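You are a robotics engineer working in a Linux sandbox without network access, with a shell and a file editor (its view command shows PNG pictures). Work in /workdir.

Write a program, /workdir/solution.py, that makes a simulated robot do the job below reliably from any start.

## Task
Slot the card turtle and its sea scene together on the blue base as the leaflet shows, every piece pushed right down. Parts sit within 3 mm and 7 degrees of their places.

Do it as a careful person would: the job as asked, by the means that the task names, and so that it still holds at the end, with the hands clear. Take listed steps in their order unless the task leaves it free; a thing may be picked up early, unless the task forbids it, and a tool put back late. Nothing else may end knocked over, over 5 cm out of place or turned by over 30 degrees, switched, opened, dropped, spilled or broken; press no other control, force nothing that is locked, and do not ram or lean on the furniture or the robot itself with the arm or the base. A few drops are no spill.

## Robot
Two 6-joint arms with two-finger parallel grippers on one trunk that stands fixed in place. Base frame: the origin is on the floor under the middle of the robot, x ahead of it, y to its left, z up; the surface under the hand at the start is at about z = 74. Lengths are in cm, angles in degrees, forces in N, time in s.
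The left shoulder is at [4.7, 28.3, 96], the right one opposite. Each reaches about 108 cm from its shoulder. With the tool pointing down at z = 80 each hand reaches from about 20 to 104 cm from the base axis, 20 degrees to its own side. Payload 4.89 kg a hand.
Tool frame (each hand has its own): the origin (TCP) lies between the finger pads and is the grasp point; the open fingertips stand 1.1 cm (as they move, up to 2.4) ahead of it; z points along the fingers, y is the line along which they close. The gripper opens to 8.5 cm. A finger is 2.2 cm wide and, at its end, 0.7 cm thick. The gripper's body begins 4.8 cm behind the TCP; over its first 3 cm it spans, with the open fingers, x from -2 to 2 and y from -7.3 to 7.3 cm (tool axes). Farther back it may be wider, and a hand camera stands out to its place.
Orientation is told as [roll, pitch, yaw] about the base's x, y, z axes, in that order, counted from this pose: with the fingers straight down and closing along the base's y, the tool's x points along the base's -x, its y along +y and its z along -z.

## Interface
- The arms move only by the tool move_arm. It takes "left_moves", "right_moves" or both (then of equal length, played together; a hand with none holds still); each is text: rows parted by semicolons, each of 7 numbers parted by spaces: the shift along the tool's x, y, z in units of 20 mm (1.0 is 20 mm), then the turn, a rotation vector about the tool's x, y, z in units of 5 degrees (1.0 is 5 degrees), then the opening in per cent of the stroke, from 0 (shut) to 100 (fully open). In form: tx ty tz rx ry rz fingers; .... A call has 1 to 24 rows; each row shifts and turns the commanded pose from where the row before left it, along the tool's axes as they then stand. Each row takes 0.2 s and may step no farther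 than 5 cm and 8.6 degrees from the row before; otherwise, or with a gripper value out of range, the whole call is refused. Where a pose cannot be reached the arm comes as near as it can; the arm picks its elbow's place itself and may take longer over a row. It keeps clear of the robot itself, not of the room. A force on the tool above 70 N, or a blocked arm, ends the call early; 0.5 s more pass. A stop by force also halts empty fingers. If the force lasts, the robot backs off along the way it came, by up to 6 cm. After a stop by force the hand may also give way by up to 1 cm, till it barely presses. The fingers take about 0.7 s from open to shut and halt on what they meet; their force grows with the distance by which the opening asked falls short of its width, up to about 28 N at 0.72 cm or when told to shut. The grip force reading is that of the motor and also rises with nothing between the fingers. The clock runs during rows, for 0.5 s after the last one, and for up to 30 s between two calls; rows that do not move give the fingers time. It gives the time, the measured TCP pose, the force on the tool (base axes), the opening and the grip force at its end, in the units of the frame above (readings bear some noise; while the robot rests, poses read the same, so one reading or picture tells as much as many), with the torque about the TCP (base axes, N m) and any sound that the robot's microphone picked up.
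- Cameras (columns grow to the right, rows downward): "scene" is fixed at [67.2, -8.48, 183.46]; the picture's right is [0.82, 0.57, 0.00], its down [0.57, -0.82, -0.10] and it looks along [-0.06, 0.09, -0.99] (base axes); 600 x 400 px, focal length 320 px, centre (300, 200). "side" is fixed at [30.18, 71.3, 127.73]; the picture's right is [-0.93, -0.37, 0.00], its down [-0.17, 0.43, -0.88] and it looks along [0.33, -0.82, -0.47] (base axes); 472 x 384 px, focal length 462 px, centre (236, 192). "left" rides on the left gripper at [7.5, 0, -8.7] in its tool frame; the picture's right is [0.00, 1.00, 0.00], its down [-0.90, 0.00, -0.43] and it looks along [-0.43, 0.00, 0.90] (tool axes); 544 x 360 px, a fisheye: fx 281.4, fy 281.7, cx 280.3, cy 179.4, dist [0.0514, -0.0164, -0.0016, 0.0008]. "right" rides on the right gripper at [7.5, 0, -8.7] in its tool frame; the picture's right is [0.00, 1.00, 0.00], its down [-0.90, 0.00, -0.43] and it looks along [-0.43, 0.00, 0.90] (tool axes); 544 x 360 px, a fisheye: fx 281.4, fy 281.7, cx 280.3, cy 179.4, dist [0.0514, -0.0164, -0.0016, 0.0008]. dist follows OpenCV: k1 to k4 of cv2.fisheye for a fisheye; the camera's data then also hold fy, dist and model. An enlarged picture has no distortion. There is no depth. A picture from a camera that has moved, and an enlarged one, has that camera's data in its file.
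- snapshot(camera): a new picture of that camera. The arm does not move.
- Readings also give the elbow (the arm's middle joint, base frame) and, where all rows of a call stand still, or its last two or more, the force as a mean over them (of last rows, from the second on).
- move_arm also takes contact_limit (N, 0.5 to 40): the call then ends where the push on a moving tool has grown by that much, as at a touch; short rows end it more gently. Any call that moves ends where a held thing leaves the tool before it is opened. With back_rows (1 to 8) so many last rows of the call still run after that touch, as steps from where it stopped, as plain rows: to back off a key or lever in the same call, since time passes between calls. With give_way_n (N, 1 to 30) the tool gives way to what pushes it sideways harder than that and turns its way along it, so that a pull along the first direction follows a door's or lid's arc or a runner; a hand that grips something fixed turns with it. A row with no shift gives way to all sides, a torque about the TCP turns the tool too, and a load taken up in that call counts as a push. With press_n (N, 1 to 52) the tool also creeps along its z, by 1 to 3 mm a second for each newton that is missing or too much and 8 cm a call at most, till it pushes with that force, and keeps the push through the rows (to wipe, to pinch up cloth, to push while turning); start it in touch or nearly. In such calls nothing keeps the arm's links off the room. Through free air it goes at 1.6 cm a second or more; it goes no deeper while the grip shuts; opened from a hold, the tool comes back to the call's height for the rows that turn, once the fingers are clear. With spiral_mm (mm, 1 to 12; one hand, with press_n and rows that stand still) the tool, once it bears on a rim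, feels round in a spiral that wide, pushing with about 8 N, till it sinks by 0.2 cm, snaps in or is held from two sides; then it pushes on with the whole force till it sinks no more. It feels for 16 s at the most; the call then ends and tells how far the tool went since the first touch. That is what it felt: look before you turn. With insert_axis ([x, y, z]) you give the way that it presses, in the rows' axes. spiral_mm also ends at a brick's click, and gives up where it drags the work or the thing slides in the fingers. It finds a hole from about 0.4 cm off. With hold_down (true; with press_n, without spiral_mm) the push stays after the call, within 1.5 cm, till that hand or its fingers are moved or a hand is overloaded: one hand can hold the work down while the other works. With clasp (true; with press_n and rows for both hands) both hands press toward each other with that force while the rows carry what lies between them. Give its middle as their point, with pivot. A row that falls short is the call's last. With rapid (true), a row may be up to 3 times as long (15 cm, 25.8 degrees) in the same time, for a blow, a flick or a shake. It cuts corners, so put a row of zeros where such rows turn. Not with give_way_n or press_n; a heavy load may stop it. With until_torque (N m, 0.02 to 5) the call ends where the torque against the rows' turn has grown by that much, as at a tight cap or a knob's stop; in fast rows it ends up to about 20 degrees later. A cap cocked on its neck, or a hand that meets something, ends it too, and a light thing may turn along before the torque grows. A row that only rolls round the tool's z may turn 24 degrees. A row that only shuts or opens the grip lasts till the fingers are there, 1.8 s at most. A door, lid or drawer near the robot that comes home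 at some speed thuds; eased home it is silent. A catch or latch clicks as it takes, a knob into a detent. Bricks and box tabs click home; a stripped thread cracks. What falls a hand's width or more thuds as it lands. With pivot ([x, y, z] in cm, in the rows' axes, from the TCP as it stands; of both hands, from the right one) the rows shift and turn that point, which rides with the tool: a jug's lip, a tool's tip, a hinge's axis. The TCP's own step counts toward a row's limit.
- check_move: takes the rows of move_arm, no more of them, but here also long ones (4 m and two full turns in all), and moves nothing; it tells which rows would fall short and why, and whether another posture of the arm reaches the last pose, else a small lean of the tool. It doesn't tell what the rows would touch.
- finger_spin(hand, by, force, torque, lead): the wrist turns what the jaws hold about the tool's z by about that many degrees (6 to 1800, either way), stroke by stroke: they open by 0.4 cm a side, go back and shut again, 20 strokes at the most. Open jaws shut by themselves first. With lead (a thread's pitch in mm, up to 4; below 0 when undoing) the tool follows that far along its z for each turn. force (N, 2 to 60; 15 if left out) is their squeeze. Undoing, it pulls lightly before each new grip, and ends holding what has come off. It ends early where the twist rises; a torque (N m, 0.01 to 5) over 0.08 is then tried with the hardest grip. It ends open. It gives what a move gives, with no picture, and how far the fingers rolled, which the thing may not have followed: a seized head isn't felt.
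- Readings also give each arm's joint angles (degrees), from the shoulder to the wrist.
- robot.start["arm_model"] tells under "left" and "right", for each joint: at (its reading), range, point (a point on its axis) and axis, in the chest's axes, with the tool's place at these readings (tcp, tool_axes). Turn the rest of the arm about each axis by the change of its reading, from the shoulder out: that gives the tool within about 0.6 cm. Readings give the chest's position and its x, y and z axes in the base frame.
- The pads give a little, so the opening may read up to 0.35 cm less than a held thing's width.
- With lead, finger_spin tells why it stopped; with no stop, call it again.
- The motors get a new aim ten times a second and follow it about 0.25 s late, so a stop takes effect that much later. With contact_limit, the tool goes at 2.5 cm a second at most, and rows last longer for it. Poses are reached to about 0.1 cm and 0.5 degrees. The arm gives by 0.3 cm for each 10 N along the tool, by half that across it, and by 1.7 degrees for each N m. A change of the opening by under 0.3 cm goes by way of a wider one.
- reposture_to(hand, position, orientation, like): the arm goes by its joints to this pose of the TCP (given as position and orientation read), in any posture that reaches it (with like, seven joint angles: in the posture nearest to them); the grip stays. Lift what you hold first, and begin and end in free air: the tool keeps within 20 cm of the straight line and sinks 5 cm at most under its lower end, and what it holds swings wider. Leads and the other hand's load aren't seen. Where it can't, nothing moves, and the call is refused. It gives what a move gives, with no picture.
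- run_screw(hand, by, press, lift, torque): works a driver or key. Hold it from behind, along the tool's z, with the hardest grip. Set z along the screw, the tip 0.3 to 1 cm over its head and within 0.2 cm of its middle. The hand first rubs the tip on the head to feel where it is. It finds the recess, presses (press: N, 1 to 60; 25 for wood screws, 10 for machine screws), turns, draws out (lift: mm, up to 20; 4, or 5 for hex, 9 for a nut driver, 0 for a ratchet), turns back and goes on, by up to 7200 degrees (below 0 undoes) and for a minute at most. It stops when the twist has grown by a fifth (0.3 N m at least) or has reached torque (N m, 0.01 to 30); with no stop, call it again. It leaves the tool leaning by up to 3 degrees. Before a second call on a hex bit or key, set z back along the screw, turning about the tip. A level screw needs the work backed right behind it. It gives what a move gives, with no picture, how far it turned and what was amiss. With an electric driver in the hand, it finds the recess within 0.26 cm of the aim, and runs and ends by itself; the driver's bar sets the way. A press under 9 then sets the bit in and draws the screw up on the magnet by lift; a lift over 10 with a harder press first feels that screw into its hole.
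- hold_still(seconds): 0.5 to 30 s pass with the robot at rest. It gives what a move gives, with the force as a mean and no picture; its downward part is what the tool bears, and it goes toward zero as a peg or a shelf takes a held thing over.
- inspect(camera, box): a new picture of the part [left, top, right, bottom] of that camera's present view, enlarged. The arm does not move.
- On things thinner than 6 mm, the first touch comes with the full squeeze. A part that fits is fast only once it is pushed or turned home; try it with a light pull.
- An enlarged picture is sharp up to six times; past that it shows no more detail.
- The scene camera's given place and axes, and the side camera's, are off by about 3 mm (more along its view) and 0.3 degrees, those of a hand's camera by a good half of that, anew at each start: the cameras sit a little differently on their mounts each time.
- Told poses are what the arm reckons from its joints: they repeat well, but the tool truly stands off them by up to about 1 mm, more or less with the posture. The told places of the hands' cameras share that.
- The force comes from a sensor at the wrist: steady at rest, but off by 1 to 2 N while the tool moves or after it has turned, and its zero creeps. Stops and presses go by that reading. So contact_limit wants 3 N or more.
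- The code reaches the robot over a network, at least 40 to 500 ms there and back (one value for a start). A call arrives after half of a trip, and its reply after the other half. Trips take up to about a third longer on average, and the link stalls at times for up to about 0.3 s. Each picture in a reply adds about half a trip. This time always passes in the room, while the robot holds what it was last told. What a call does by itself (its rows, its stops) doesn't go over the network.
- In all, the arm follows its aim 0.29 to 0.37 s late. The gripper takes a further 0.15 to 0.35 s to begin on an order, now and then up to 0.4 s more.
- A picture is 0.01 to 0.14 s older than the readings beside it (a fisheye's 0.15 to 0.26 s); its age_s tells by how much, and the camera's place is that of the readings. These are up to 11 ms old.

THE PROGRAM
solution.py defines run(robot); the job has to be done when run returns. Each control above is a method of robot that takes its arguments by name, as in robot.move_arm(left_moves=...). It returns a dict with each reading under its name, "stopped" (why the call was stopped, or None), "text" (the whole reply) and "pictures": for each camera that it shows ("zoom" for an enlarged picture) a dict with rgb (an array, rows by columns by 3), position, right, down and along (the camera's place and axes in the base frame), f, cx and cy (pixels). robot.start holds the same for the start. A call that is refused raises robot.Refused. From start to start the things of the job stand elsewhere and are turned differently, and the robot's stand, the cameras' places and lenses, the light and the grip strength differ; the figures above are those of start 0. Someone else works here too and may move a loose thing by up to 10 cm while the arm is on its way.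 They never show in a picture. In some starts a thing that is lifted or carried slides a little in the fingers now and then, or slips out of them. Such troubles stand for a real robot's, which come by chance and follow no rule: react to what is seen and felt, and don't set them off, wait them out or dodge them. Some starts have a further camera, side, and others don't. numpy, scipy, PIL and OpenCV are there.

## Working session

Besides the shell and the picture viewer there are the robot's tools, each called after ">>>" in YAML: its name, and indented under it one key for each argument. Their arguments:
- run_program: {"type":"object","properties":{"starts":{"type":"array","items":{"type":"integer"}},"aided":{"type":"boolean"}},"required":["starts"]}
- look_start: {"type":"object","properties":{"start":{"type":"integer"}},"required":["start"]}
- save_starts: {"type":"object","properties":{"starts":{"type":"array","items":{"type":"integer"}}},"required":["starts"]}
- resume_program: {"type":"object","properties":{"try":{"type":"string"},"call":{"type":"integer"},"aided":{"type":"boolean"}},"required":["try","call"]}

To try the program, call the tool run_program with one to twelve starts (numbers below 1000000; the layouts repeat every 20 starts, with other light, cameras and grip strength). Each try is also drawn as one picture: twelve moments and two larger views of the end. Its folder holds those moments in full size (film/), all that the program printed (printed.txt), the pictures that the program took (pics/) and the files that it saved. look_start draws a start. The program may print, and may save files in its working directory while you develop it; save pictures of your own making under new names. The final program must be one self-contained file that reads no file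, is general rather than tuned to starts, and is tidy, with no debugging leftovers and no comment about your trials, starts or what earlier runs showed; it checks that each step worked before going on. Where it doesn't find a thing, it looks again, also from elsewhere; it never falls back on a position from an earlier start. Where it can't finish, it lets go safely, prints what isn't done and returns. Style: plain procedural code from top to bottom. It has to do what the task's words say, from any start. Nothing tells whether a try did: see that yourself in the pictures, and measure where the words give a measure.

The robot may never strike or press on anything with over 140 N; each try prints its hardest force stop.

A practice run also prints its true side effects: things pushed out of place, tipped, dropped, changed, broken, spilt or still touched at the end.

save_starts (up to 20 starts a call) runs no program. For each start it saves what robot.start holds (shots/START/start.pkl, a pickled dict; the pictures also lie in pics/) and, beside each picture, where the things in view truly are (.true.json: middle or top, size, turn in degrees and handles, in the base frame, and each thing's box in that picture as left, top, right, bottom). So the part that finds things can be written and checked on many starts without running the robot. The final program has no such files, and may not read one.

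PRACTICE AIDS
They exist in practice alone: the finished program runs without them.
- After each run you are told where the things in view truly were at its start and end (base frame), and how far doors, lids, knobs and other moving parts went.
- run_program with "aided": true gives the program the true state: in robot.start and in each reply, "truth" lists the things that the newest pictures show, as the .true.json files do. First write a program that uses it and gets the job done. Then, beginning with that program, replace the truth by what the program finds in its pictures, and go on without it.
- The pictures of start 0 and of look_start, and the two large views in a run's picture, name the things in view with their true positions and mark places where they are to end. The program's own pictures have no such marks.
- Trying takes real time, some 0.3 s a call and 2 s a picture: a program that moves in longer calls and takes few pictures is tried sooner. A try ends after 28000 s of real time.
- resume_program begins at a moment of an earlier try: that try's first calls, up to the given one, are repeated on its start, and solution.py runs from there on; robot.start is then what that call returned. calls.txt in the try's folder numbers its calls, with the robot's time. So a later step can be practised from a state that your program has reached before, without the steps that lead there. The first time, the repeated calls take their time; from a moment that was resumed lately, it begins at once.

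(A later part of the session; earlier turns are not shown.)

```bash
cd /workdir && cat src/g_grips.py src/h_look.py
```

```text
# ---------------------------------------------------------------- choosing grips
# A grip is the tool's pose in the piece's frame. Costs rank the choices; the lowest is taken.

FROM_ABOVE = inverse(UPRIGHT) @ pointing_down(90)  # fingers on the faces, coming from the top edge
FLIPS = (np.eye(4), turn("z", 180))
EDGE_BITE = 0.8  # how far the fingertips pass a card that they hold by its edges, where there is room
STEEPEST = 52  # the most that a hand leans near the tray
HANDOVER_COST = 2.5


@cache
def face_grips(name):
    """Grips with a pad on each face of the card."""
    kind, grips = KINDS[name], []
    for angle in range(0, 360, 15):
        frame = turn("z", angle)
        x, y, _ = place(inverse(frame), kind.area).T
        for across in np.arange(-10, 10.1, 0.5):
            between = y[np.abs(x - across) < 1.1]
            for depth in (3.4, 2.9, 2.4, 1.9, 1.4)[not kind.tab:] if len(between) else ():
                tip = y[np.abs(x - across) < 1.6].max() - depth
                area = (between > tip).sum() * 0.2 ** 2
                if area > 1.3:
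                    at = frame @ shift(across, tip + fingertip(CARD), 0) @ FROM_ABOVE
                    cost = 1 - 0.13 * min(area, 7) + 0.04 * abs(across - x.mean())
                    grips += [SimpleNamespace(pose=at @ flip, width=CARD, depth=depth, cost=cost) for flip in FLIPS]
    return grips


@cache
def edge_grips(name):
    """Grips on two opposite edges of the card, for one that lies flat."""
    kind, grips = KINDS[name], []
    edge, offsets = along_line(kind.outline, 0.05), np.arange(-12, 12, 0.1)
    approaches = [turn("y", angle) @ flip for angle in (0, 25, -25, 180, 155, 205) for flip in FLIPS]
    for angle in range(0, 180, 10):
        frame = turn("z", angle)
        x, y, _ = place(inverse(frame), edge).T
        between = np.abs(x - offsets[:, None]) < 1.05
        high, low = np.where(between, y, -20).max(1), np.where(between, y, 20).min(1)
        # Both pads must bear on edges that face them, opposite each other, even if the hand is a little off.
        touching = [np.ma.array(np.broadcast_to(x, between.shape), mask=~between | (np.abs(y - side[:, None]) > 0.05))
                    for side in (high, low)]
        skew = np.maximum(touching[0].min(1) - touching[1].max(1), touching[1].min(1) - touching[0].max(1)).filled(9)
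        even = np.maximum(np.abs(np.gradient(high)), np.abs(np.gradient(low))) < 0.035
        leeway = 0.1 * ndimage.distance_transform_edt(even & (skew < 0.12 * (high - low)) & (np.abs(high - low - 4.3) < 3.2))
        for i in np.flatnonzero(leeway[::2] > 0.25) * 2:
            width, at = high[i] - low[i], frame @ shift(offsets[i], (high[i] + low[i]) / 2, 0)
            cost = 1.5 - min(leeway[i], 0.6) + 0.05 * abs(offsets[i] - x.mean()) + max(0, skew[i])
            grips += [SimpleNamespace(pose=at @ approach @ shift(0, 0, EDGE_BITE - fingertip(width)), width=width, depth=EDGE_BITE,
                                      cost=cost + 0.3 * (abs(approach[2, 2]) < 1)) for approach in approaches]
    return grips


def lean_of(goal):
    return np.degrees(np.arccos(np.clip(-goal[2, 2], -1, 1)))


def posture_cost(job, hand, goal):
    """Prefers an upright hand with its camera away from the other hand, on an arm that is not stretched."""
    return (lean_of(goal) / 45) ** 2 + 0.1 * (1 - SIDE[hand] * goal[0, 0]) + 0.02 * max(0, 6 - posture(job, hand, goal).spare)


def hover_height(kind):
    return 3.0 if kind.tab else 9.0


def places(piece):
    """The poses in which the piece is as the leaflet shows."""
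    return [piece.place, piece.place @ turn("y", 180)][:1 + piece.kind.symmetric]


def plan_insertion(job, piece, hand, grip, points):
    """The cost of setting the piece in its place with this grip, and the piece's pose there."""
    best, boxes = (np.inf, None), hand_boxes(AJAR)
    lever = abs(place(grip.pose, (0, 0, 1.2))[0])
    for target in places(piece) if grip.width == CARD else ():
        seat = target @ grip.pose
        if lean_of(seat) > 35 or not in_reach(job, hand, seat, shift(0, 0, hover_height(piece.kind) + 1) @ seat):
            continue
        room = gap(seat, boxes, points)
        # An arch that is well into the ribs can be let go a little short of the base.
        if gap_to_ground(seat, boxes) > 0.4 and (room > 0.1 or not piece.kind.tab and gap(shift(0, 0, 2.2) @ seat, boxes, points) > 0):
            cost = posture_cost(job, hand, seat) + lean_of(seat) / 40 + 0.06 * lever ** 2 + 0.5 * np.clip(0.4 - room, 0, 0.4) + (room <= 0.1)
            best = min(best, (cost, target), key=lambda plan: plan[0])
    return best


def takers(job, piece, hand):
    """The grips by which this hand may take the piece from the other, with all that they cost, the best first."""
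    points, ranked = obstacles(job, but=piece), []
    for grip in face_grips(piece.kind.name):
        cost = plan_insertion(job, piece, hand, grip, points)[0] if grip.pose[1, 2] < -0.8 else np.inf
        # Failing that, a grip that leaves the top free for handing the piece back.
        top = np.linalg.norm(place(grip.pose, (0, 0, 1.2))[:2] - (0, piece.kind.outline[:, 1].max()))
        ranked.append((grip.cost + min(cost, 2 * HANDOVER_COST + max(0, 4 - top) + abs(grip.pose[1, 2])), grip))
    return sorted(ranked, key=lambda entry: entry[0])


def plan_handover(held, ranked):
    """The cost of the best of the ranked grips that keeps clear of the holding hand, and that grip."""
    best = (np.inf, None)
    giver, giver_boxes = place(held.pose, hand_points(held.width)), hand_boxes(held.width + 1)
    taker, taker_boxes = hand_points(TAKING), hand_boxes(TAKING)
    for cost, grip in ranked:
        if cost > best[0]:
            break
        apart = np.degrees(np.arccos(np.clip(held.pose[:3, 2] @ grip.pose[:3, 2], -1, 1)))
        cost += ((apart - 90) / 60) ** 2
        if apart > 55 and cost < best[0]:
            room = min(gap(grip.pose, taker_boxes, giver), gap(held.pose, giver_boxes, place(grip.pose, taker)))
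            if room > 0.15:
                best = min(best, (cost + 1.5 * max(0, 0.6 - room), grip), key=lambda plan: plan[0])
    return HANDOVER_COST + best[0], best[1]


def pick_options(piece):
    """Ways to close the fingers on the piece as it stands or lies: least cost, grip, tool pose and opening."""
    options = []
    for askew in (0,) if piece.standing else (0, 18, -18, 36, -36):
        # Fingers that come a little askew set a leaning card upright as they shut.
        swing = shift(0, 0, 1.4) @ turn("x", askew) @ shift(0, 0, -1.4)
        opening = READY + (0 if piece.standing else 0.3 + abs(askew) / 20)
        options += [(grip.cost + abs(askew) / 45, grip, piece.pose @ grip.pose @ swing, opening)
                    for grip in face_grips(piece.kind.name) if askew == 0 or grip.depth < 2.5]
    if not piece.standing:
        options += [(grip.cost + HANDOVER_COST, grip, piece.pose @ grip.pose, min(STROKE, grip.width + 1.4))
                    for grip in edge_grips(piece.kind.name)]
    options = [option for option in options if lean_of(option[2]) < STEEPEST]
    return sorted(options, key=lambda option: option[0] + (lean_of(option[2]) / 45) ** 2)


def plan_pick(job, piece):
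    """The best way to take the piece up, all the way to its place considered, or None if there is none."""
    best, ranked = None, {}
    points, own = obstacles(job, but=piece), place(piece.pose, piece.kind.cloud)
    near = points[np.linalg.norm(points - own.mean(0), axis=1) < 24]
    for least, grip, goal, opening in pick_options(piece):
        if best and least + (lean_of(goal) / 45) ** 2 > best.cost:
            break
        boxes, by_edges = np.r_[hand_boxes(opening), hand_boxes(grip.width)], grip.width > CARD
        short = -gap_to_ground(goal, boxes) / -goal[2, 2]
        if short > ((EDGE_BITE - 0.08 if abs(grip.pose[2, 2]) > 0.99 else 0.3) if by_edges else -0.3):
            continue
        if by_edges and short > 0:
            back = shift(0, 0, -short)
            grip, goal = SimpleNamespace(pose=grip.pose @ back, width=grip.width, depth=EDGE_BITE - short, cost=grip.cost), goal @ back
            least += 0.4 * short
        room = gap(goal, boxes, near)
        if room < 0.15 or not by_edges and gap(goal, hand_boxes(opening), own) < 0.1:
            continue
        least += (1 if piece.standing else 2.5) * max(0, 0.7 - room) + 0.5 * sum(
            np.abs(goal - failed).max() < 1 for failed in piece.failed) ** 2
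        for hand in HANDS:
            if SIDE[hand] * goal[0, 3] < -17 or not in_reach(job, hand, goal, goal @ shift(0, 0, -4), shift(0, 0, 4) @ goal):
                continue
            cost = least + posture_cost(job, hand, goal) + 0.02 * max(0, -SIDE[hand] * goal[0, 3])
            cost -= HANDOVER_COST * by_edges
            after = plan_insertion(job, piece, hand, grip, points)[0]
            if np.isinf(after) and (not best or cost + HANDOVER_COST < best.cost) and not (piece.standing and best):
                if hand not in ranked:
                    ranked[hand] = takers(job, piece, OTHER[hand])
                after = plan_handover(grip, ranked[hand])[0]
            if cost + after < (best.cost if best else np.inf):
                best = SimpleNamespace(cost=cost + after, hand=hand, grip=grip, goal=goal, opening=opening)
    return best


# ---------------------------------------------------------------- looking for the pieces

AROUND = [(0, 22), (80, 20), (-70, 12), (130, 10), (0, -12), (40, 0)]  # yaw and lean of views from all sides


def hand_for(spot):
    return "left" if spot[0] < 0 else "right"


def middle_of(piece):
    return place(piece.pose, piece.kind.middle)


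def frame_for(kind, at, spare=1.0):
    """Points that a picture of the piece at that pose has to take in."""
    return place(at, box_around(kind.outline.min(0) - spare, kind.outline.max(0) + spare))


def look(job, hand, points):
    view = photograph(job, hand, points)
    analyse(view, job.balance[hand])
    return view


def look_at(job, hand, piece, at, spare=1.0):
    return evidence(look(job, hand, frame_for(piece.kind, at, spare)), piece.kind, others(job, piece))


def go_to_view(job, hand, target, choices, opening=STROKE):
    """Takes the hand to the first of the views that is open to it, and tells whether there was one."""
    for distance, yaw, lean, above in choices:
        goal = viewpoint(job, hand, target, distance, SIDE[hand] * yaw, lean, above)
        if np.abs(aim(job, hand) - goal).max() < 0.3:
            return True
        if in_reach(job, hand, goal) and is_clear(goal, hand_boxes(opening), obstacles(job, hand)):
            travel(job, hand, goal, opening)
            return True
    return False


def upright(at):
    """The pose without its lean."""
    return shift(*at[:3, 3]) @ turn("z", np.degrees(np.arctan2(at[1, 0], at[0, 0]))) @ UPRIGHT


def survey(job):
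    """Finds the pieces in the racks and gives each the nearest place that is meant for its kind."""
    wanted, found = [name for name, _, _ in LEAFLET], []
    for yaw, lean in ((0, 20), (25, 28), (-25, 12)):
        for hand in HANDS if wanted else ():
            centres = [np.array([29 * SIDE[hand], y, 2]) for y in (-10, 0, 10)]
            views = [look(job, hand, box_around(centre - (13, 3, 2), centre + (13, 3, 2))) for centre in centres
                     if go_to_view(job, hand, centre, [(34, yaw, lean, 10)])]
            for one in find_in_rack(views, wanted, found, centres[0] - (12, 4, 2), centres[-1] + (12, 4, 10)):
                found.append(one)
                wanted.remove(one.kind.name)
    for name in PIECES:
        pieces = [piece for piece in job.pieces if piece.kind.name == name]
        poses = [upright(one.pose) for one in found if one.kind.name == name]
        order = min(permutations(pieces, len(poses)),
                    key=lambda order: sum(np.linalg.norm((piece.place - at)[:2, 3]) for piece, at in zip(order, poses)))
        for piece, at in zip(order, poses):
            piece.pose, piece.home, piece.standing = at, at, True


def find_in_slot(job, piece):
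    """Has a close look at a piece that should stand in its rack, and tells whether it does."""
    hand = hand_for(middle_of(piece))
    if not go_to_view(job, hand, middle_of(piece), [(28, yaw, 22, 12) for yaw in (0, 20, 40)], READY):
        return False
    found = fit([look_at(job, hand, piece, piece.pose)], piece.kind, piece.pose, (0.3, 0, 0.3, 1, 0.7, 0))
    if found.quality < SURE or np.any(np.abs(difference(piece.home, found.pose)) > (0.5, 0.5, 0.5, 6, 4, 4)):
        return False
    piece.pose = upright(found.pose)
    return True


def search_around(job, piece, centre, radius, distance, count):
    """The best fit of the piece within the radius of a point, from several sides; None if it is out of sight."""
    hand, views = hand_for(centre), []
    low, high = np.r_[centre[:2] - radius, TABLE], np.r_[centre[:2] + radius, 11]
    park(job, OTHER[hand])
    for yaw, lean in AROUND:
        if len(views) < count and go_to_view(job, hand, centre, [(distance, yaw, lean, 12)]):
            sphere = centre + radius * np.r_[np.eye(3), -np.eye(3)]
            views.append(evidence(look(job, hand, sphere), piece.kind, others(job, piece)))
    if len(views) < 2:
        return None
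    found = find_fallen(views, piece.kind, low, high)
    # Standing in a slot and lying flat are the likeliest ways to come to rest, so they win a near tie.
    guesses = [(at, (0.2, 0.3, 0.1, 2, 1, 2)) for at in (piece.home, piece.place)
               if at is not None and np.linalg.norm(at[:2, 3] - centre[:2]) < radius]
    if abs(found.pose[2, 2]) > 0.98:
        normal = found.pose[:3, 2] * np.sign(found.pose[2, 2])
        level = pose(axes=Rotation.align_vectors([(0, 0, 1)], [normal])[0].as_matrix())
        guesses.append((shift(*middle_of(found)) @ level @ shift(*-middle_of(found)) @ found.pose, (0.15, 0.15, 0.1, 0, 0, 2)))
    likely = max((fit(views, piece.kind, at, spread) for at, spread in guesses), key=lambda one: one.score, default=found)
    return likely if likely.score > 0.95 * found.score else found


def hunt(job, piece):
    """Finds a piece however it lies: first where it was last, then all over the tray."""
    spots = [piece.last, *((x, y) for y in (0, 14, -14) for x in (-29, 0, 29))]
    for spot in spots:
        rough = search_around(job, piece, np.r_[spot, 1], 16, 38, 3)
        if rough and rough.quality > 0.7 * SURE:
            found = search_around(job, piece, middle_of(rough), 2.5 + np.linalg.norm(piece.kind.outline - piece.kind.middle, axis=1).max(), 29, 4)
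            if found and found.quality > SURE:
                break
    else:
        raise Trouble("it is nowhere to be seen")
    # What has fallen rests on the tray or the table.
    points = place(found.pose, piece.kind.cloud)
    afloat = (points[:, 2] - ground(points)).min() - CARD / 2 * abs(found.pose[2, 2])
    piece.pose, piece.last = shift(0, 0, -afloat * (abs(afloat) < 0.35 and abs(found.pose[2, 2]) > 0.3)) @ found.pose, middle_of(found)[:2]
    piece.standing = piece.home is not None and misplacement(piece, piece.home)[0] < 0.4


def misplacement(piece, wanted):
    """How far the piece is from a pose, with 15 degrees counted as 1 cm, and that pose as nearly turned as may be."""
    centre, results = shift(*piece.kind.middle), []
    for at in (wanted, wanted @ turn("y", 180))[:1 + piece.kind.symmetric]:
        error = difference(at @ centre, piece.pose @ centre)
        results.append((max(np.linalg.norm(error[:3]), np.linalg.norm(error[3:]) / 15), at))
    return min(results, key=lambda result: result[0])


def watch(job, hand, piece, choice=0):
    """Takes the free hand to where it sees the piece's face just above its place."""
    target = piece.place[:3, 3] + (0, 0, hover_height(piece.kind) + piece.kind.middle[1] - 0.5)
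    yaws = (35, 20, 50) if piece.kind.tab else (75, 60, 90)
    return go_to_view(job, hand, target, [(distance, yaw, 20, -14) for yaw in yaws[choice:] for distance in (34, 38)])


def observe(job, piece):
    """Has the free hand see how the piece sits in the fingers, and tells whether it could."""
    holder, kind, random = tool(job, piece.hand), piece.kind, np.random.default_rng(0)
    expected, pads = holder @ inverse(piece.grip.pose), place(piece.grip.pose, (0, 0, 1.4))
    views = [look_at(job, OTHER[piece.hand], piece, expected, 2)]
    found = fit(views, kind, expected, (0.4, 0.8, 0, 0, 0, 6), pads)
    turns = nudges(random.uniform(-1, 1, (12000, 6)) * (2.5, 2.5, 0, 0, 0, 180))
    turns[::2] = turns[::2] @ turn("y", 180)
    other_way = best_fits(views, kind, expected @ shift(*pads) @ turns @ shift(*-pads), (0.3, 0.3, 0, 0, 0, 5), 2)[0]
    if other_way.score > found.score + 0.1:
        found = other_way
    if found.quality < SURE:
        return False
    # The slot that a piece came from tells its place in the fingers better than a picture does, unless it has slid.
    if not piece.standing or np.any(np.abs(difference(expected, found.pose)[[0, 1, 5]]) > (0.22, 0.25, 1.5)):
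        piece.grip = SimpleNamespace(pose=inverse(found.pose) @ holder, width=CARD)
    return True


def looks_seated(job, piece, views):
    found = fit(views, piece.kind, piece.place, (0.2, 0.3, 0, 2, 0, 2))
    return found.quality > SURE and misplacement(found, piece.place)[0] < SEATED
```

```bash
cd /workdir && cat src/i_handle.py src/j_run.py dev/log.py dev/build.sh
```

```text
# ---------------------------------------------------------------- handling the pieces

def is_held(job, hand, width):
    return abs(job.reading[hand + "_opening"] - width) < (0.18 if width == CARD else 0.9)


def check_held(job, piece):
    if not is_held(job, piece.hand, piece.grip.width):
        raise Trouble("it is not in the %s hand" % piece.hand)


def take_hold(job, piece, plan):
    """Closes the fingers on the piece where it is."""
    hand, grip = plan.hand, plan.grip
    piece.failed.append(plan.goal)
    travel(job, hand, backed_off(job, hand, plan.goal, plan.opening), plan.opening)
    if grip.width == CARD:
        drive(job, hand, [plan.goal], step=0.5, contact_limit=6)
    else:
        # Feel for the ground, then leave room for the fingertips to swing forward.
        swing = fingertip(grip.width) - fingertip(plan.opening)
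        drive(job, hand, [plan.goal @ shift(0, 0, -0.7)], step=0.5, contact_limit=5)
        if drive(job, hand, [plan.goal @ shift(0, 0, swing + 0.35)], step=0.12, contact_limit=4):
            drive(job, hand, [aim(job, hand) @ shift(0, 0, 0.03 - swing)])
    if difference(plan.goal, tool(job, hand))[2] < -0.7:
        raise Trouble("the %s hand met something on its way in" % hand)
    drive(job, hand, [], opening=SHUT, rest=3)
    if not is_held(job, hand, grip.width):
        raise Trouble("the %s hand missed it" % hand)
    piece.grip = SimpleNamespace(pose=grip.pose @ inverse(plan.goal) @ tool(job, hand), width=grip.width)
    if piece.standing:
        piece.grip = SimpleNamespace(pose=grip.pose @ shift(*difference(plan.goal, tool(job, hand))[:3] * (1, 0, 1)), width=CARD)
    piece.hand, piece.last, piece.pose = hand, middle_of(piece)[:2], None


def pick_up(job, piece, plan):
    if piece.standing and SIDE[plan.hand] * plan.goal[0, 3] > 17:
        watch(job, OTHER[plan.hand], piece)
    else:
        park(job, OTHER[plan.hand])
    take_hold(job, piece, plan)
    move(job, plan.hand, shift(0, 0, 3) @ aim(job, plan.hand), step=0.5, contact_limit=15)
    check_held(job, piece)
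    piece.failed.pop()


def open_spots(job, hand):
    """Points on this hand's rack, the farthest from all pieces first."""
    spots, points = plane_grid(SIDE[hand] * np.arange(21, 36, 3.5), np.arange(-5, 6, 2.5)).reshape(-1, 3), obstacles(job)
    return sorted(spots, key=lambda spot: 0.1 * np.linalg.norm(spot) - min(9, np.linalg.norm(points - spot, axis=1).min(initial=9)))


def meeting_pose(job, giver, held, taken):
    """A pose of the piece at which both hands have it, each leaning towards its own side."""
    across, up = held[:3, 2] - taken[:3, 2], 0.05 * held[:3, 0] - held[:3, 2] - taken[:3, 2]
    axes = Rotation.align_vectors([(-SIDE[giver], 0, 0), (0, 0, 1)], [across, up], weights=(np.inf, 1))[0].as_matrix()
    card = pose(axes=axes) @ shift(*-place(taken, (0, 0, 1.4)))
    height, points = 9 + 0.4 * max(0, lean_of(card @ held) - 45), obstacles(job)
    for rise in (0, 3, 6, 10):
        for spot in [*open_spots(job, giver), (12 * SIDE[giver], -3, 0)]:
            for heading in (0, 20, -20, 40, -40):
                at = shift(*spot) @ shift(0, 0, height + rise) @ turn("z", heading) @ card
                if (in_reach(job, giver, at @ held, at @ held @ shift(0, 0, -8))
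                        and in_reach(job, OTHER[giver], at @ taken, at @ taken @ shift(0, 0, -8))
                        and all(is_clear(shift(0, 0, -3) @ at @ grip, hand_boxes(6), points) for grip in (held, taken))):
                    return at
    raise Trouble("the hands cannot meet")


def hand_over(job, piece):
    """Passes the piece to the other hand, for a grip with which it can be slotted in."""
    giver, taker = piece.hand, OTHER[piece.hand]
    grip = plan_handover(piece.grip, takers(job, piece, taker))[1]
    if grip is None:
        raise Trouble("the %s hand finds nowhere to take it" % taker)
    park(job, taker)
    travel(job, giver, meeting_pose(job, giver, piece.grip.pose, grip.pose) @ piece.grip.pose, load=piece)
    check_held(job, piece)
    piece.last = tool(job, giver)[:2, 3]
    goal = tool(job, giver) @ inverse(piece.grip.pose) @ grip.pose
    travel(job, taker, goal @ shift(0, 0, -grip.depth - 4), TAKING)
    move(job, taker, goal, step=0.5, contact_limit=8)
    drive(job, taker, [], opening=SHUT, rest=3)
    if not is_held(job, taker, CARD):
        raise Trouble("the %s hand missed it" % taker)
    opening = min(STROKE, piece.grip.width + 1)
    piece.hand, piece.grip, piece.standing = taker, grip, False
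    drive(job, giver, [], opening=opening, rest=2)
    move(job, giver, aim(job, giver) @ shift(0, 0, -8), step=2)
    check_held(job, piece)


def height_left(job, piece, target):
    return (tool(job, piece.hand) @ inverse(piece.grip.pose))[2, 3] - target[2, 3]


def press_home(job, piece, target, feel=False):
    """Lowers the held piece into its place and presses it down; feeling round for the slot, if asked to."""
    hand, seat = piece.hand, target @ piece.grip.pose
    drive(job, hand, [shift(0, 0, -0.1) @ seat], step=0.4, contact_limit=5)
    check_held(job, piece)
    left = height_left(job, piece, target)
    way = dict(spiral_mm=4) if feel and left > 0.6 else dict(give_way_n=2)
    drive(job, hand, [], rest=int(np.clip(6 + 10 * left, 6, 24)), press_n=8, insert_axis=[-float(part) for part in seat[2, :3]], **way)
    check_held(job, piece)


def let_go(job, piece, at):
    hand = piece.hand
    drive(job, hand, [shift(0, 0, 0.3) @ aim(job, hand)])
    drive(job, hand, [], opening=AJAR, rest=2)
    piece.hand, piece.pose, piece.last, piece.standing = None, at, at[:2, 3], False
    move(job, hand, backed_off(job, hand, aim(job, hand), AJAR), step=1.5)


def insert(job, piece):
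    """Carries the piece to its place and slots it in, unless it has slid too far in the fingers for that."""
    hand, hover = piece.hand, shift(0, 0, hover_height(piece.kind))
    target = plan_insertion(job, piece, hand, piece.grip, obstacles(job))[1]
    travel(job, hand, hover @ target @ piece.grip.pose, load=piece)
    for feel in (False, True, True):
        check_held(job, piece)
        piece.last, before = target[:2, 3], piece.grip
        if not any(watch(job, OTHER[hand], piece, choice) and observe(job, piece) for choice in range(3)) and not piece.standing:
            raise Trouble("its place in the fingers is not to be seen")
        target = plan_insertion(job, piece, hand, piece.grip, obstacles(job))[1]
        if target is None:
            return
        if piece.grip is not before:
            goal = hover @ target @ piece.grip.pose
            if np.abs(difference(aim(job, hand), goal)[3:]).max() > 20:
                travel(job, hand, goal, load=piece)
            move(job, hand, goal, step=1)
        press_home(job, piece, target, feel)
        if height_left(job, piece, target) > 0.35:
            piece.standing = False
            observe(job, piece)
        if height_left(job, piece, target) < (0.45 if piece.kind.tab else 2.3):
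            return let_go(job, piece, target)
        move(job, hand, shift(0, 0, hover[2, 3] - height_left(job, piece, target)) @ aim(job, hand), step=1)
    raise Trouble("it does not go in")


def straighten(job, piece, plan):
    """Presses down, upright, a piece that is in its slot but leans or stands proud."""
    target = misplacement(piece, piece.place)[1]
    park(job, OTHER[plan.hand])
    take_hold(job, piece, plan)
    press_home(job, piece, target)
    let_go(job, piece, target)


def put_down(job, piece):
    """Lays the held piece down on a free part of a rack."""
    hand = piece.hand
    turned = pose(axes=aim(job, hand)[:3, :3])
    points = place(turned @ inverse(piece.grip.pose), piece.kind.outline)
    spot = open_spots(job, hand)[0]
    travel(job, hand, shift(*(spot - (*points[:, :2].mean(0), points[:, 2].min() - 2.5))) @ turned, load=piece)
    drive(job, hand, [shift(0, 0, -2.5) @ aim(job, hand)], step=0.4, contact_limit=4)
    drive(job, hand, [], opening=min(STROKE, piece.grip.width + 2), rest=3)
    piece.hand, piece.last, piece.standing = None, spot[:2], False
    drive(job, hand, [aim(job, hand) @ shift(0, 0, -6)], step=1.5)


def back_off(job, piece):
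    """After a mishap: notes whether the piece is still held, and draws the empty hands away from it."""
    if piece.hand and not is_held(job, piece.hand, piece.grip.width):
        piece.last, piece.hand = (piece.last + tool(job, piece.hand)[:2, 3]) / 2, None
    piece.standing = False
    for hand in HANDS:
        if hand != piece.hand and tool(job, hand)[2, 3] < 20:
            drive(job, hand, [], opening=max(AJAR, job.opening[hand], job.reading[hand + "_opening"] + 0.5 * (job.opening[hand] == SHUT)), rest=2)
            drive(job, hand, [aim(job, hand) @ shift(0, 0, -5)], step=1.5)


# ---------------------------------------------------------------- the job

SEATED = 0.25  # how near its place a piece has to be seen


def check_placed(job, piece, placer):
    """Looks whether the piece that was just let go is right down in its place."""
    hand = OTHER[placer]
    if not piece.kind.tab:
        # The arches hide one another, so each is looked at from its own end of the shell.
        hand = hand_for(piece.place[:2, 3])
        if hand != placer:
            park(job, placer)
        go_to_view(job, hand, middle_of(piece), [(30, 90, 25, 5), (30, 70, 25, 5)])
    return looks_seated(job, piece, [look_at(job, hand, piece, piece.place)])


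def build(job, piece):
    """Gets one piece into its place from wherever it is, and tells whether that worked."""
    mishaps = straightened = 0
    for _ in range(14):
        try:
            if piece.hand and mishaps > 1:
                put_down(job, piece)
            if not piece.hand:
                mishaps = 0
                if not (piece.standing and find_in_slot(job, piece)):
                    hunt(job, piece)
                off = misplacement(piece, piece.place)[0]
                if off < SEATED + 0.05 * straightened:
                    return True
                plan = plan_pick(job, piece)
                if plan is None:
                    shove(job, piece)
                    continue
                if off < (0.7 if piece.kind.tab else 2.0) and straightened < 2:
                    straightened += 1
                    straighten(job, piece, plan)
                    continue
                pick_up(job, piece, plan)
            if plan_insertion(job, piece, piece.hand, piece.grip, obstacles(job))[1] is None:
                hand_over(job, piece)
                continue
            placer = piece.hand
            insert(job, piece)
            if not piece.hand and check_placed(job, piece, placer):
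                return True
        except Trouble as trouble:
            print("%s: %s" % (piece.kind.name, trouble))
            mishaps += 1
            back_off(job, piece)
    if piece.hand:
        put_down(job, piece)
    return False


def shove(job, piece):
    raise Trouble("the fingers cannot get at it")


def inspect_all(job):
    """The figures that do not look right in a last view from each side; the shell's pieces hold one another."""
    doubtful = []
    for hand in HANDS:
        park(job, OTHER[hand])
        centre = np.array([6 * SIDE[hand], 0, 3])
        views = [look(job, hand, box_around(centre - (8, 11, 3), centre + (8, 11, 5))) for yaw in (0, 50)
                 if go_to_view(job, hand, centre, [(36, yaw, 25, 8)])]
        for piece in job.pieces:
            if piece.kind.name in FIGURES and hand_for(piece.place[:2, 3]) == hand:
                if not looks_seated(job, piece, [evidence(view, piece.kind, others(job, piece)) for view in views]):
                    doubtful.append(piece)
    return doubtful


def new_piece(name, x, y):
    kind = KINDS[name]
    return SimpleNamespace(
        kind=kind, place=shift(x, y, 0) @ turn("z", 0 if kind.tab else 90) @ UPRIGHT,
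        pose=None,  # where it is, if that is known and it is not held
        home=None, standing=False,  # its slot in the rack, and whether it stands there or was drawn straight from there
        last=np.zeros(2),  # where to look for it first
        hand=None, grip=None,  # who holds it, and how
        failed=[],  # tool poses at which taking it has failed
        done=False)


def new_job(robot):
    start = robot.start
    return SimpleNamespace(
        robot=robot, reading=start, pieces=[new_piece(*entry) for entry in LEAFLET],
        arm={hand: measure_arm(start, hand) for hand in HANDS},
        aim={hand: told_pose(start, hand) for hand in HANDS},
        opening=dict.fromkeys(HANDS, STROKE),
        base=dict.fromkeys(HANDS, turn("z", -90)),  # the base's pose in the robot's frame, as each arm finds it
        mount={hand: inverse(told_pose(start, hand)) @ camera_pose(start["pictures"][hand]) for hand in HANDS},
        mount_error=dict.fromkeys(HANDS, np.eye(4)), balance={})


def assemble(job):
    find_base(job)
    for hand in HANDS:
        calibrate(job, hand)
        park(job, hand)
    survey(job)
    waiting = iter(job.pieces)
    for step in STEPS:
        pieces = [next(waiting) for _ in step]
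        for piece in pieces * 2:
            piece.done = piece.done or build(job, piece)
        if not all(piece.done for piece in pieces):
            raise Trouble("a step of the leaflet cannot be finished")
    for piece in inspect_all(job):
        piece.done = build(job, piece)


def run(robot):
    job = new_job(robot)
    try:
        assemble(job)
    except (Trouble, robot.Refused) as trouble:
        print("Stopped: %s" % trouble)
    for hand in HANDS:
        park(job, hand)
    missing = [piece.kind.name for piece in job.pieces if not piece.done]
    print("Not in place: " + ", ".join(missing) if missing else "All pieces are in place.")


# ---- dev logging
import pickle, time, traceback
_run = run
def run(robot):
    np.set_printoptions(precision=2, suppress=True, linewidth=200); G = globals(); t0 = time.time(); S = SimpleNamespace(job=None, n=0, piece=None, last=None, stack=[], drops=[], rng=None)
    def say(*a): print('%4.0f' % S.job.reading['t'], *a)
    def desc(T): return 'at %s u%s n%s' % (T[:3, 3], T[:3, 0], T[:3, 2])
    def state(job): return dict(pieces=[dict(vars(p), kind=p.kind.name) for p in job.pieces], base=dict(job.base), aim=dict(job.aim), opening=dict(job.opening), balance=dict(job.balance), reading={k: x for k, x in job.reading.items() if k not in ('pictures', 'truth', 'arm_model')}, cur=[p is S.piece for p in job.pieces].index(True) if S.piece else None)
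    def wrap(name, before=None, after=None):
        f = G[name]
        def g(*a, **k):
            if before: before(*a, **k)
            S.stack.append(name)
            try: r = f(*a, **k)
            finally: S.stack.pop()
            if after: after(r, *a, **k)
            return r
        G[name] = g
    class Rb:
        def __getattr__(s, n):
            if n == 'inspect':
                def f(**k): S.last = robot.inspect(**k); return S.last
                return f
            return getattr(robot, n)
    def made(r, *a): S.job = r; r.robot = Rb(); S.rng = np.random.default_rng(int(abs(robot.start['pictures']['scene']['position'][0]) * 1000) + SEED)
    wrap('new_job', after=made)
    def shot(v, job, hand, pts):
        pickle.dump(dict(tag=' '.join(S.stack), hand=hand, view=vars(v), truth=S.last.get('truth'), balance=job.balance.get(hand), state=state(job)), open('v%03d.pkl' % S.n, 'wb')); S.n += 1
    wrap('photograph', after=shot)
    def drove(s, job, hand, goals, **k):
        if s and 'as was asked' not in s: say('  stop', S.stack[-3:], hand, s[:90], tool(job, hand)[:3, 3], job.reading[hand + '_opening'])
        elif not s and goals:
            e = difference(goals[-1], tool(job, hand))
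            if np.abs(e[:3]).max() > 0.45 or np.abs(e[3:]).max() > 1.5: say('  off', S.stack[-3:], hand, goals[-1][:3, 3], e)
    wrap('drive', after=drove)
    wrap('calibrate', after=lambda r, job, h: say(h, job.base[h][:3, 3], difference(np.eye(4), job.mount_error[h])))
    wrap('survey', after=lambda r, job: say('survey missing', [p.kind.name for p in job.pieces if p.pose is None], S.n))
    def begin(job, p): S.piece = p; say('==', p.kind.name, p.place[:2, 3], 'v%d' % S.n, 'real %.0f' % (time.time() - t0)); S.drops = [1] * int(S.rng.random() < DROP(p))
    wrap('build', before=begin, after=lambda r, job, p: r or say('FAILED', p.kind.name))
    def fitted(r, views, kind, guess, *a, **k):
        if S.stack and S.stack[-1] in ('find_in_slot', 'observe', 'looks_seated'):
            e = difference(guess, r.pose); odd = r.quality < 0.7 or np.abs(e[:3]).max() > 0.2 or np.abs(e[3:]).max() > 2.5
            if odd or VERBOSE: say('  fit', S.stack[-1], kind.name, e, 'q %.2f s %.2f' % (r.quality, r.score), 'v%d' % (S.n - 1))
    wrap('fit', after=fitted)
    for n in ('find_in_slot', 'observe', 'best_fits', 'hunt', 'travel', 'insert', 'pick_up', 'let_go', 'back_off', 'watch', 'inspect_all'): wrap(n)
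    wrap('looks_seated', after=lambda r, job, p, v: r or say('  NOT SEATED?', p.kind.name))
    def searched(r, job, p, c, rad, *a):
        tr = [(t['centre'], t['tilt']) for t in (S.last.get('truth') or []) if r and np.linalg.norm(np.array(t['centre']) - place(job.base['right'], middle_of(r))) < 2]
        say('  search', c, 'v%d' % (S.n - 1), r and ('q %.2f s %.2f mid %s ' % (r.quality, r.score, middle_of(r)) + desc(r.pose)), [(place(inverse(job.base['right']), c_), t) for c_, t in tr])
    wrap('search_around', after=searched)
    def planned(r, job, p):
        if not p.standing or not r or lean_of(r.goal) > 1:
            say('  plan', r and '%s cost %.2f width %.1f depth %.2f lean %.0f tip %s ax %s open %.1f' % (r.hand, r.cost, r.grip.width, r.grip.depth, lean_of(r.goal), place(r.grip.pose, (0, 0, 2.3)), r.grip.pose[:3, 2], r.opening))
    wrap('plan_pick', after=planned)
    wrap('take_hold', after=lambda r, job, p, plan: p.standing or say('  took', difference(plan.goal, tool(job, plan.hand)), job.reading[plan.hand + '_opening'], job.reading[plan.hand + '_wrist_force']))
    wrap('meeting_pose', after=lambda r, job, g, a, b: say('  meet', r[:3, 3], 'lean %.0f' % lean_of(r @ a), 'taker tip', place(b, (0, 0, 2.4)), b[:3, 2]))
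    wrap('hand_over', after=lambda r, job, p: say('  handed over'))
    def pressed(r, job, p, target, feel=False):
        left = height_left(job, p, target)
        if abs(left) > 0.2 or feel or VERBOSE: say('  pressed left %.2f' % left, feel, difference(target @ p.grip.pose, tool(job, p.hand)))
    wrap('press_home', after=pressed)
    for n in ('straighten', 'put_down', 'shove'): wrap(n, before=lambda *a, n=n: say('  ' + n))
    mv = G['move']
    def move2(job, hand, *goals, **k):
        p = S.piece
        if S.drops and p and p.hand == hand and S.stack[-2:] == ['insert', 'travel'] and goals:
            a, b = aim(job, hand), goals[-1]; d = np.linalg.norm((b - a)[:2, 3])
            if d > 1 and S.rng.random() < max(0.35, d / 22):
                path = sweep(job, hand, a, b, 0.5); mv(job, hand, path[S.rng.integers(len(path))]); S.drops.pop(); say('  DROP', tool(job, hand)[:3, 3])
                drive(job, hand, [], opening=0.8, rest=1); drive(job, hand, [shift(0, 0, 4) @ aim(job, hand)]); drive(job, hand, [], opening=SHUT, rest=2); raise Trouble('dropped on purpose')
        return mv(job, hand, *goals, **k)
    G['move'] = move2
    try: _run(robot)
    except Exception: print(traceback.format_exc())
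    job = S.job; S.stack = ['final']
    go_to_view(job, 'right', (0, 0, 3), [(38, 0, 20, 8)]); photograph(job, 'right', box_around((-14, -12, 0), (14, 12, 10))); park(job, 'right')
    print('\n' * 3 + 'real', time.time() - t0)
#!/bin/bash
# usage: build.sh final | build.sh dev 'DROP expr' VERBOSE SEED
cd /workdir; cat src/*.py > solution.py
if [ "$1" = dev ]; then cat dev/log.py >> solution.py; echo "DROP = lambda p: ${2:-0}; VERBOSE = ${3:-0}; SEED = ${4:-0}" >> solution.py; fi
python -c "import ast;ast.parse(open('/workdir/solution.py').read())" && python -m pyflakes solution.py 2>/dev/null | head
```

```bash
cd /workdir && dev/build.sh dev 0 1
```

```text
(no output)
```

>>> run_program:
  starts: [5,7,10,19]
  aided: true

```text
start 5: the program ran to its end; ended at 76 s after 36 calls; force stops 0; side effects: none; picture: runs/013_start5/film.png
truly, at the start (base frame, cm): long shell rib middle [80.6, 29.9, 79.2], turned -90.0 degrees; short shell rib middle [69.0, 29.7, 78.9], turned -90.0 degrees; short shell rib middle [69.0, -35.7, 78.9], turned -90.0 degrees; large shell arch middle [74.8, 29.7, 78.7], turned -90.0 degrees; medium shell arch middle [63.2, 30.3, 78.5], turned -90.0 degrees; medium shell arch middle [63.2, -35.3, 78.5], turned -90.0 degrees; small shell arch middle [57.4, 29.3, 78.0], turned -90.0 degrees; small shell arch middle [57.4, -34.9, 78.0], turned -90.0 degrees; turtle head middle [74.8, 18.7, 78.9], turned -90.0 degrees; turtle tail middle [57.4, -26.3, 77.4], turned -90.0 degrees; large flipper middle [63.2, 19.0, 77.6], turned -90.0 degrees; large flipper middle [74.8, -28.5, 77.6], turned -90.0 degrees; small flipper middle [57.4, 20.3, 77.2], turned -90.0 degrees; small flipper middle [63.2, -25.0,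 77.2], turned -90.0 degrees; seaweed frond middle [80.6, 16.7, 80.7], turned -90.0 degrees; seaweed frond middle [80.6, -25.3, 80.7], turned -90.0 degrees
truly, at the end (base frame, cm): long shell rib middle [80.6, 29.9, 79.2], turned -90.0 degrees; short shell rib middle [69.0, 29.7, 78.9], turned -90.0 degrees; short shell rib middle [69.0, -35.7, 78.9], turned -90.0 degrees; large shell arch middle [74.8, 29.7, 78.7], turned -90.0 degrees; medium shell arch middle [63.2, 30.3, 78.5], turned -90.0 degrees; medium shell arch middle [63.2, -35.3, 78.5], turned -90.0 degrees; small shell arch middle [57.4, 29.3, 78.0], turned -90.0 degrees; small shell arch middle [57.4, -34.9, 78.0], turned -90.0 degrees; turtle head middle [74.8, 18.7, 78.9], turned -90.0 degrees; turtle tail middle [57.4, -26.3, 77.4], turned -90.0 degrees; large flipper middle [63.2, 19.0, 77.6], turned -90.0 degrees; large flipper middle [74.8, -28.5, 77.6], turned -90.0 degrees; small flipper middle [57.4, 20.3, 77.2], turned -90.0 degrees; small flipper middle [63.2, -25.0, 77.2], turned -90.0 degrees; seaweed frond middle [80.6, 16.7, 80.7], turned -90.0 degrees; seaweed frond middle [80.6, -25.3, 80.7], turned -90.0 degrees
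  31 left [68.93 -2.98 76.93] [-0.05 -0.    0.   -0.02 -0.07  0.02]
Stopped: the right hand's camera cannot make out the slots of the base
Not in place: short rib, long rib, short rib, large arch, medium arch, medium arch, small arch, small arch, head, tail, large flipper, small flipper, large flipper, small flipper, sign, seaweed, seaweed, coral, starfish, fish



real 85.58075284957886

start 7: the program ran to its end; ended at 2434 s after 1117 calls; force stops 0; side effects: st rib1 on the floor; st crown0 on the floor; st arch0 on the floor; st arch1 on the floor; picture: runs/013_start7/film.png
truly, at the start (base frame, cm): long shell rib middle [75.6, 34.9, 79.2], turned -90.0 degrees; short shell rib middle [64.0, 34.7, 78.9], turned -90.0 degrees; short shell rib middle [64.0, -30.7, 78.9], turned -90.0 degrees; large shell arch middle [69.8, 34.7, 78.7], turned -90.0 degrees; medium shell arch middle [58.2, 35.3, 78.5], turned -90.0 degrees; medium shell arch middle [58.2, -30.3, 78.5], turned -90.0 degrees; small shell arch middle [52.4, 34.3, 78.0], turned -90.0 degrees; small shell arch middle [52.4, -29.9, 78.0], turned -90.0 degrees; turtle head middle [69.8, 23.7, 78.9], turned -90.0 degrees; turtle tail middle [52.4, -21.3, 77.4], turned -90.0 degrees; large flipper middle [58.2, 24.0, 77.6], turned -90.0 degrees; large flipper middle [69.8, -23.5, 77.6], turned -90.0 degrees; small flipper middle [52.4, 25.3, 77.2], turned -90.0 degrees; small flipper middle [58.2, -20.0, 77.2], turned -90.0 degrees; seaweed frond middle [75.6, 21.7, 80.7], turned -90.0 degrees; seaweed frond middle [75.6, -20.3, 80.7], turned -90.0 degrees
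truly, at the end (base frame, cm): long shell rib middle [64.0, 2.1, 79.2], turned -90.0 degrees; short shell rib middle [61.0, 2.1, 78.9], turned -90.0 degrees; short shell rib middle [36.5, -42.9, 3.5], turned -108.0 degrees; large shell arch middle [33.6, -42.2, 3.9], turned 162.0 degrees; medium shell arch middle [34.4, -39.7, 3.7], turned 162.0 degrees; medium shell arch middle [32.8, -44.4, 3.8], turned -22.0 degrees; small shell arch middle [52.3, 34.3, 78.0], turned -90.0 degrees; small shell arch middle [52.4, -29.9, 78.0], turned -90.0 degrees; turtle head middle [69.7, 23.7, 78.9], turned -90.0 degrees; turtle tail middle [52.4, -21.3, 77.4], turned -90.0 degrees; large flipper middle [58.1, 24.1, 77.6], turned -90.0 degrees; large flipper middle [69.8, -23.4, 77.6], turned -90.0 degrees; small flipper middle [52.3, 25.3, 77.2], turned -90.0 degrees; small flipper middle [58.2, -20.0, 77.2], turned -90.0 degrees; seaweed frond middle [75.5, 21.8, 80.7], turned -90.0 degrees; seaweed frond middle [75.6, -20.2, 80.7], turned -90.0 degrees
7   plan right cost 1.93 width 0.3 depth 2.90 lean 0 tip [ 1.5   3.61 -0.  ] ax [ 0. -1. -0.] open 2.0
2272   took [ 0.05 -0.05 -0.09  0.45 -0.02  0.26] 0.32 [-0.4, -2.5, 0.7]
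2289   fit observe medium arch [ 0.07 -0.69 -0.   -0.   -0.    0.17] q 1.55 s 1.08 v229
2299   pressed left 5.91 False [ 0.07 -0.14 -5.91  0.02  0.01 -0.04]
2299   fit observe medium arch [-0.04  0.    0.   -0.    0.   -0.03] q 1.74 s 1.13 v230
2301   fit observe medium arch [ 0.04  0.04  0.   -0.   -0.    0.  ] q 1.83 s 1.25 v231
2320   pressed left 5.68 True [ 0.2   0.91 -5.68  0.03  0.28 -0.84]
2320   fit observe medium arch [-0.03 -0.05  0.    0.   -0.   -0.24] q 1.57 s 1.07 v232
2322   fit observe medium arch [ 0.01  0.07 -0.    0.    0.   -0.02] q 1.88 s 1.25 v233
2344   pressed left 5.77 True [ 0.42  0.31 -5.77 -0.17 -0.39 -1.94]
2344   fit observe medium arch [-0.05 -0.06 -0.   -0.    0.   -0.22] q 1.71 s 1.09 v234
medium arch: it does not go in
2350   fit observe medium arch [ 0.03  0.03  0.   -0.    0.    0.03] q 1.75 s 1.19 v235
2360   pressed left 5.82 False [ 0.07 -0.08 -5.84 -0.68 -1.06 -0.24]
2360   fit observe medium arch [-0.02 -0.04  0.    0.   -0.   -0.07] q 1.69 s 1.07 v236
2363   fit observe medium arch [0.03 0.02 0.   0.   0.   0.03] q 1.81 s 1.23 v237
2385   pressed left 5.83 True [-0.16 -0.09 -5.83 -0.39 -0.09  0.86]
2385   fit observe medium arch [-0.04  0.01  0.    0.   -0.   -0.27] q 1.68 s 1.08 v238
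2387   fit observe medium arch [ 0.    0.01  0.   -0.   -0.   -0.01] q 1.79 s 1.23 v239
2409   pressed left 5.82 True [ 0.49  0.21 -5.81  0.09  0.24  1.66]
2409   fit observe medium arch [-0.04  0.   -0.    0.    0.   -0.22] q 1.70 s 1.10 v240
medium arch: it does not go in
2412   put_down
medium arch: the right hand has no clear way
2412   put_down
medium arch: the right hand has no clear way
2412   put_down
medium arch: the right hand has no clear way
2412   put_down
medium arch: the right hand has no clear way
2412   put_down
medium arch: the right hand has no clear way
2412   put_down
medium arch: the right hand has no clear way
2412   put_down
medium arch: the right hand has no clear way
2412   put_down
medium arch: the right hand has no clear way
2412   put_down
medium arch: the right hand has no clear way
2412   put_down
Stopped: the right hand has no clear way
Not in place: medium arch, small arch, small arch, head, tail, large flipper, small flipper, large flipper, small flipper, sign, seaweed, seaweed, coral, starfish, fish



real 3385.3831889629364

start 10: the program ran to its end; ended at 6797 s after 3064 calls; force stops 0; side effects: none; picture: runs/013_start10/film.png
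truly, at the start (base frame, cm): long shell rib middle [85.6, 34.9, 79.2], turned -90.0 degrees; short shell rib middle [74.0, 34.7, 78.9], turned -90.0 degrees; short shell rib middle [74.0, -30.7, 78.9], turned -90.0 degrees; large shell arch middle [79.8, 34.7, 78.7], turned -90.0 degrees; medium shell arch middle [68.2, 35.3, 78.5], turned -90.0 degrees; medium shell arch middle [68.2, -30.3, 78.5], turned -90.0 degrees; small shell arch middle [62.4, 34.3, 78.0], turned -90.0 degrees; small shell arch middle [62.4, -29.9, 78.0], turned -90.0 degrees; turtle head middle [79.8, 23.7, 78.9], turned -90.0 degrees; turtle tail middle [62.4, -21.3, 77.4], turned -90.0 degrees; large flipper middle [68.2, 24.1, 77.6], turned -90.0 degrees; large flipper middle [79.8, -23.4, 77.6], turned -90.0 degrees; small flipper middle [62.4, 25.3, 77.2], turned -90.0 degrees; small flipper middle [68.2, -20.0, 77.2], turned -90.0 degrees; seaweed frond middle [85.6, 21.7, 80.7], turned -90.0 degrees; seaweed frond middle [85.6, -20.3, 80.7], turned -90.0 degrees
truly, at the end (base frame, cm): long shell rib middle [74.0, 2.0, 79.2], turned -89.0 degrees; short shell rib middle [71.0, 2.0, 78.9], turned -89.0 degrees; short shell rib middle [77.0, 2.0, 78.9], turned -89.0 degrees; large shell arch middle [74.1, 2.0, 79.7], turned -180.0 degrees; medium shell arch middle [74.0, 4.7, 79.5], turned 0.0 degrees; medium shell arch middle [74.1, -0.7, 79.5], turned 0.0 degrees; small shell arch middle [74.0, 7.4, 79.0], turned 0.0 degrees; small shell arch middle [74.1, -3.4, 79.0], turned -180.0 degrees; turtle head middle [79.8, 23.7, 78.9], turned -90.0 degrees; turtle tail middle [62.4, -21.3, 77.4], turned -90.0 degrees; large flipper middle [68.2, 24.1, 77.6], turned -90.0 degrees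; large flipper middle [79.8, -23.4, 77.6], turned -90.0 degrees; small flipper middle [62.4, 25.3, 77.2], turned -90.0 degrees; small flipper middle [68.2, -20.0, 77.2], turned -90.0 degrees; seaweed frond middle [85.6, 21.7, 80.7], turned -90.0 degrees; seaweed frond middle [85.6, -20.3, 80.7], turned -90.0 degrees
4  0. ] v874 real 7082
6644   search [-3.5  -0.28  1.  ] v876 q 0.55 s 0.08 mid [-3.37 -1.02  3.73] at [-0.89  0.03  3.72] u[-0.39  0.92  0.08] n[ 0.04 -0.07  1.  ] [(array([-2.78, -0.06,  3.5 ]), 0)]
6673   search [-3.37 -1.02  3.73] v880 q 0.44 s 0.07 mid [-3.37 -0.18  3.92] at [-0.69 -0.49  3.78] u[-0.12 -0.99 -0.08] n[-0.04  0.09 -1.  ] [(array([-2.78, -0.06,  3.5 ]), 0)]
6694   search [-29   0   1] v883 q 0.59 s 0.09 mid [-21.38  -0.59  -1.29] at [-23.41   0.     0.38] u[-0.65 -0.18 -0.73] n[-0.05 -0.96  0.28] []
6722   search [-21.38  -0.59  -1.29] v887 q 0.19 s 0.03 mid [-21.44  -0.51  -1.33] at [-23.39  -0.09   0.49] u[-0.69 -0.15 -0.71] n[-0.01 -0.98  0.22] []
6748   search [0 0 1] v890 q 0.65 s 0.10 mid [-1.26  2.9  -0.02] at [-3.76  1.9  -0.14] u[ 0.37 -0.93  0.04] n[-0.06  0.02  1.  ] []
6783   search [-1.26  2.9  -0.02] v894 q 0.61 s 0.09 mid [-3.52 -0.43  4.  ] at [-0.85 -0.04  3.89] u[-0.14  0.99  0.03] n[ 0.04 -0.02  1.  ] [(array([-2.78, -0.06,  3.5 ]), 0)]
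6783   plan None
6783   shove
small arch: the fingers cannot get at it
Stopped: 100.3529 is not a number from 0 to 100
Traceback (most recent call last):
  File "solution.py", line 1478, in run
    try: _run(robot)
         ~~~~^^^^^^^
  File "solution.py", line 1401, in run
    park(job, hand)
    ~~~~^^^^^^^^^^^
  File "solution.py", line 773, in park
    travel(job, hand, goal)
    ~~~~~~^^^^^^^^^^^^^^^^^
  File "solution.py", line 1419, in g
    try: r = f(*a, **k)
             ~^^^^^^^^^
  File "solution.py", line 755, in travel
    move(job, hand, corner, opening=None if corner is first else opening, rest=2 * (corner is goal))
    ~~~~^^^^^^^^^^^^^^^^^^^^^^^^^^^^^^^^^^^^^^^^^^^^^^^^^^^^^^^^^^^^^^^^^^^^^^^^^^^^^^^^^^^^^^^^^^^^
  File "solution.py", line 1476, in move2
    return mv(job, hand, *goals, **k)
  File "solution.py", line 336, in move
    stopped = drive(job, hand, goals, **options)
  File "solution.py", line 1419, in g
    try: r = f(*a, **k)
             ~^^^^^^^^^
  File "solution.py", line 324, in drive
    job.reading = job.robot.move_arm(**{hand + "_moves": ";".join(rows[first:first + 24])}, **options)
                  ~~~~~~~~~~~~~~~~~~^^^^^^^^^^^^^^^^^^^^^^^^^^^^^^^^^^^^^^^^^^^^^^^^^^^^^^^^^^^^^^^^^^
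Refused: 100.3529 is not a number from 0 to 100




real 7220.46822977066

start 19: the program ran to its end; ended at 41 s after 24 calls; force stops 0; side effects: none; picture: runs/013_start19/film.png
truly, at the start (base frame, cm): long shell rib middle [65.6, 39.9, 79.2], turned -90.0 degrees; short shell rib middle [54.0, 39.7, 78.9], turned -90.0 degrees; short shell rib middle [54.0, -25.7, 78.9], turned -90.0 degrees; large shell arch middle [59.8, 39.7, 78.7], turned -90.0 degrees; medium shell arch middle [48.2, 40.3, 78.5], turned -90.0 degrees; medium shell arch middle [48.2, -25.3, 78.5], turned -90.0 degrees; small shell arch middle [42.4, 39.3, 78.0], turned -90.0 degrees; small shell arch middle [42.4, -24.9, 78.0], turned -90.0 degrees; turtle head middle [59.8, 28.7, 78.9], turned -90.0 degrees; turtle tail middle [42.4, -16.3, 77.4], turned -90.0 degrees; large flipper middle [48.2, 29.0, 77.6], turned -90.0 degrees; large flipper middle [59.8, -18.5, 77.6], turned -90.0 degrees; small flipper middle [42.4, 30.3, 77.2], turned -90.0 degrees; small flipper middle [48.2, -15.0, 77.2], turned -90.0 degrees; seaweed frond middle [65.6, 26.7, 80.7], turned -90.0 degrees; seaweed frond middle [65.6, -15.3, 80.7], turned -90.0 degrees
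truly, at the end (base frame, cm): long shell rib middle [65.6, 39.9, 79.2], turned -90.0 degrees; short shell rib middle [54.0, 39.7, 78.9], turned -90.0 degrees; short shell rib middle [54.0, -25.7, 78.9], turned -90.0 degrees; large shell arch middle [59.8, 39.7, 78.7], turned -90.0 degrees; medium shell arch middle [48.2, 40.3, 78.5], turned -90.0 degrees; medium shell arch middle [48.2, -25.3, 78.5], turned -90.0 degrees; small shell arch middle [42.4, 39.3, 78.0], turned -90.0 degrees; small shell arch middle [42.4, -24.9, 78.0], turned -90.0 degrees; turtle head middle [59.8, 28.7, 78.9], turned -90.0 degrees; turtle tail middle [42.4, -16.3, 77.4], turned -90.0 degrees; large flipper middle [48.2, 29.0, 77.6], turned -90.0 degrees; large flipper middle [59.8, -18.5, 77.6], turned -90.0 degrees; small flipper middle [42.4, 30.3, 77.2], turned -90.0 degrees; small flipper middle [48.2, -15.0, 77.2], turned -90.0 degrees; seaweed frond middle [65.6, 26.7, 80.7], turned -90.0 degrees; seaweed frond middle [65.6, -15.3, 80.7], turned -90.0 degrees
Stopped: the left hand's camera cannot make out the slots of the base
Not in place: short rib, long rib, short rib, large arch, medium arch, medium arch, small arch, small arch, head, tail, large flipper, small flipper, large flipper, small flipper, sign, seaweed, seaweed, coral, starfish, fish



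real 50.49522876739502
```

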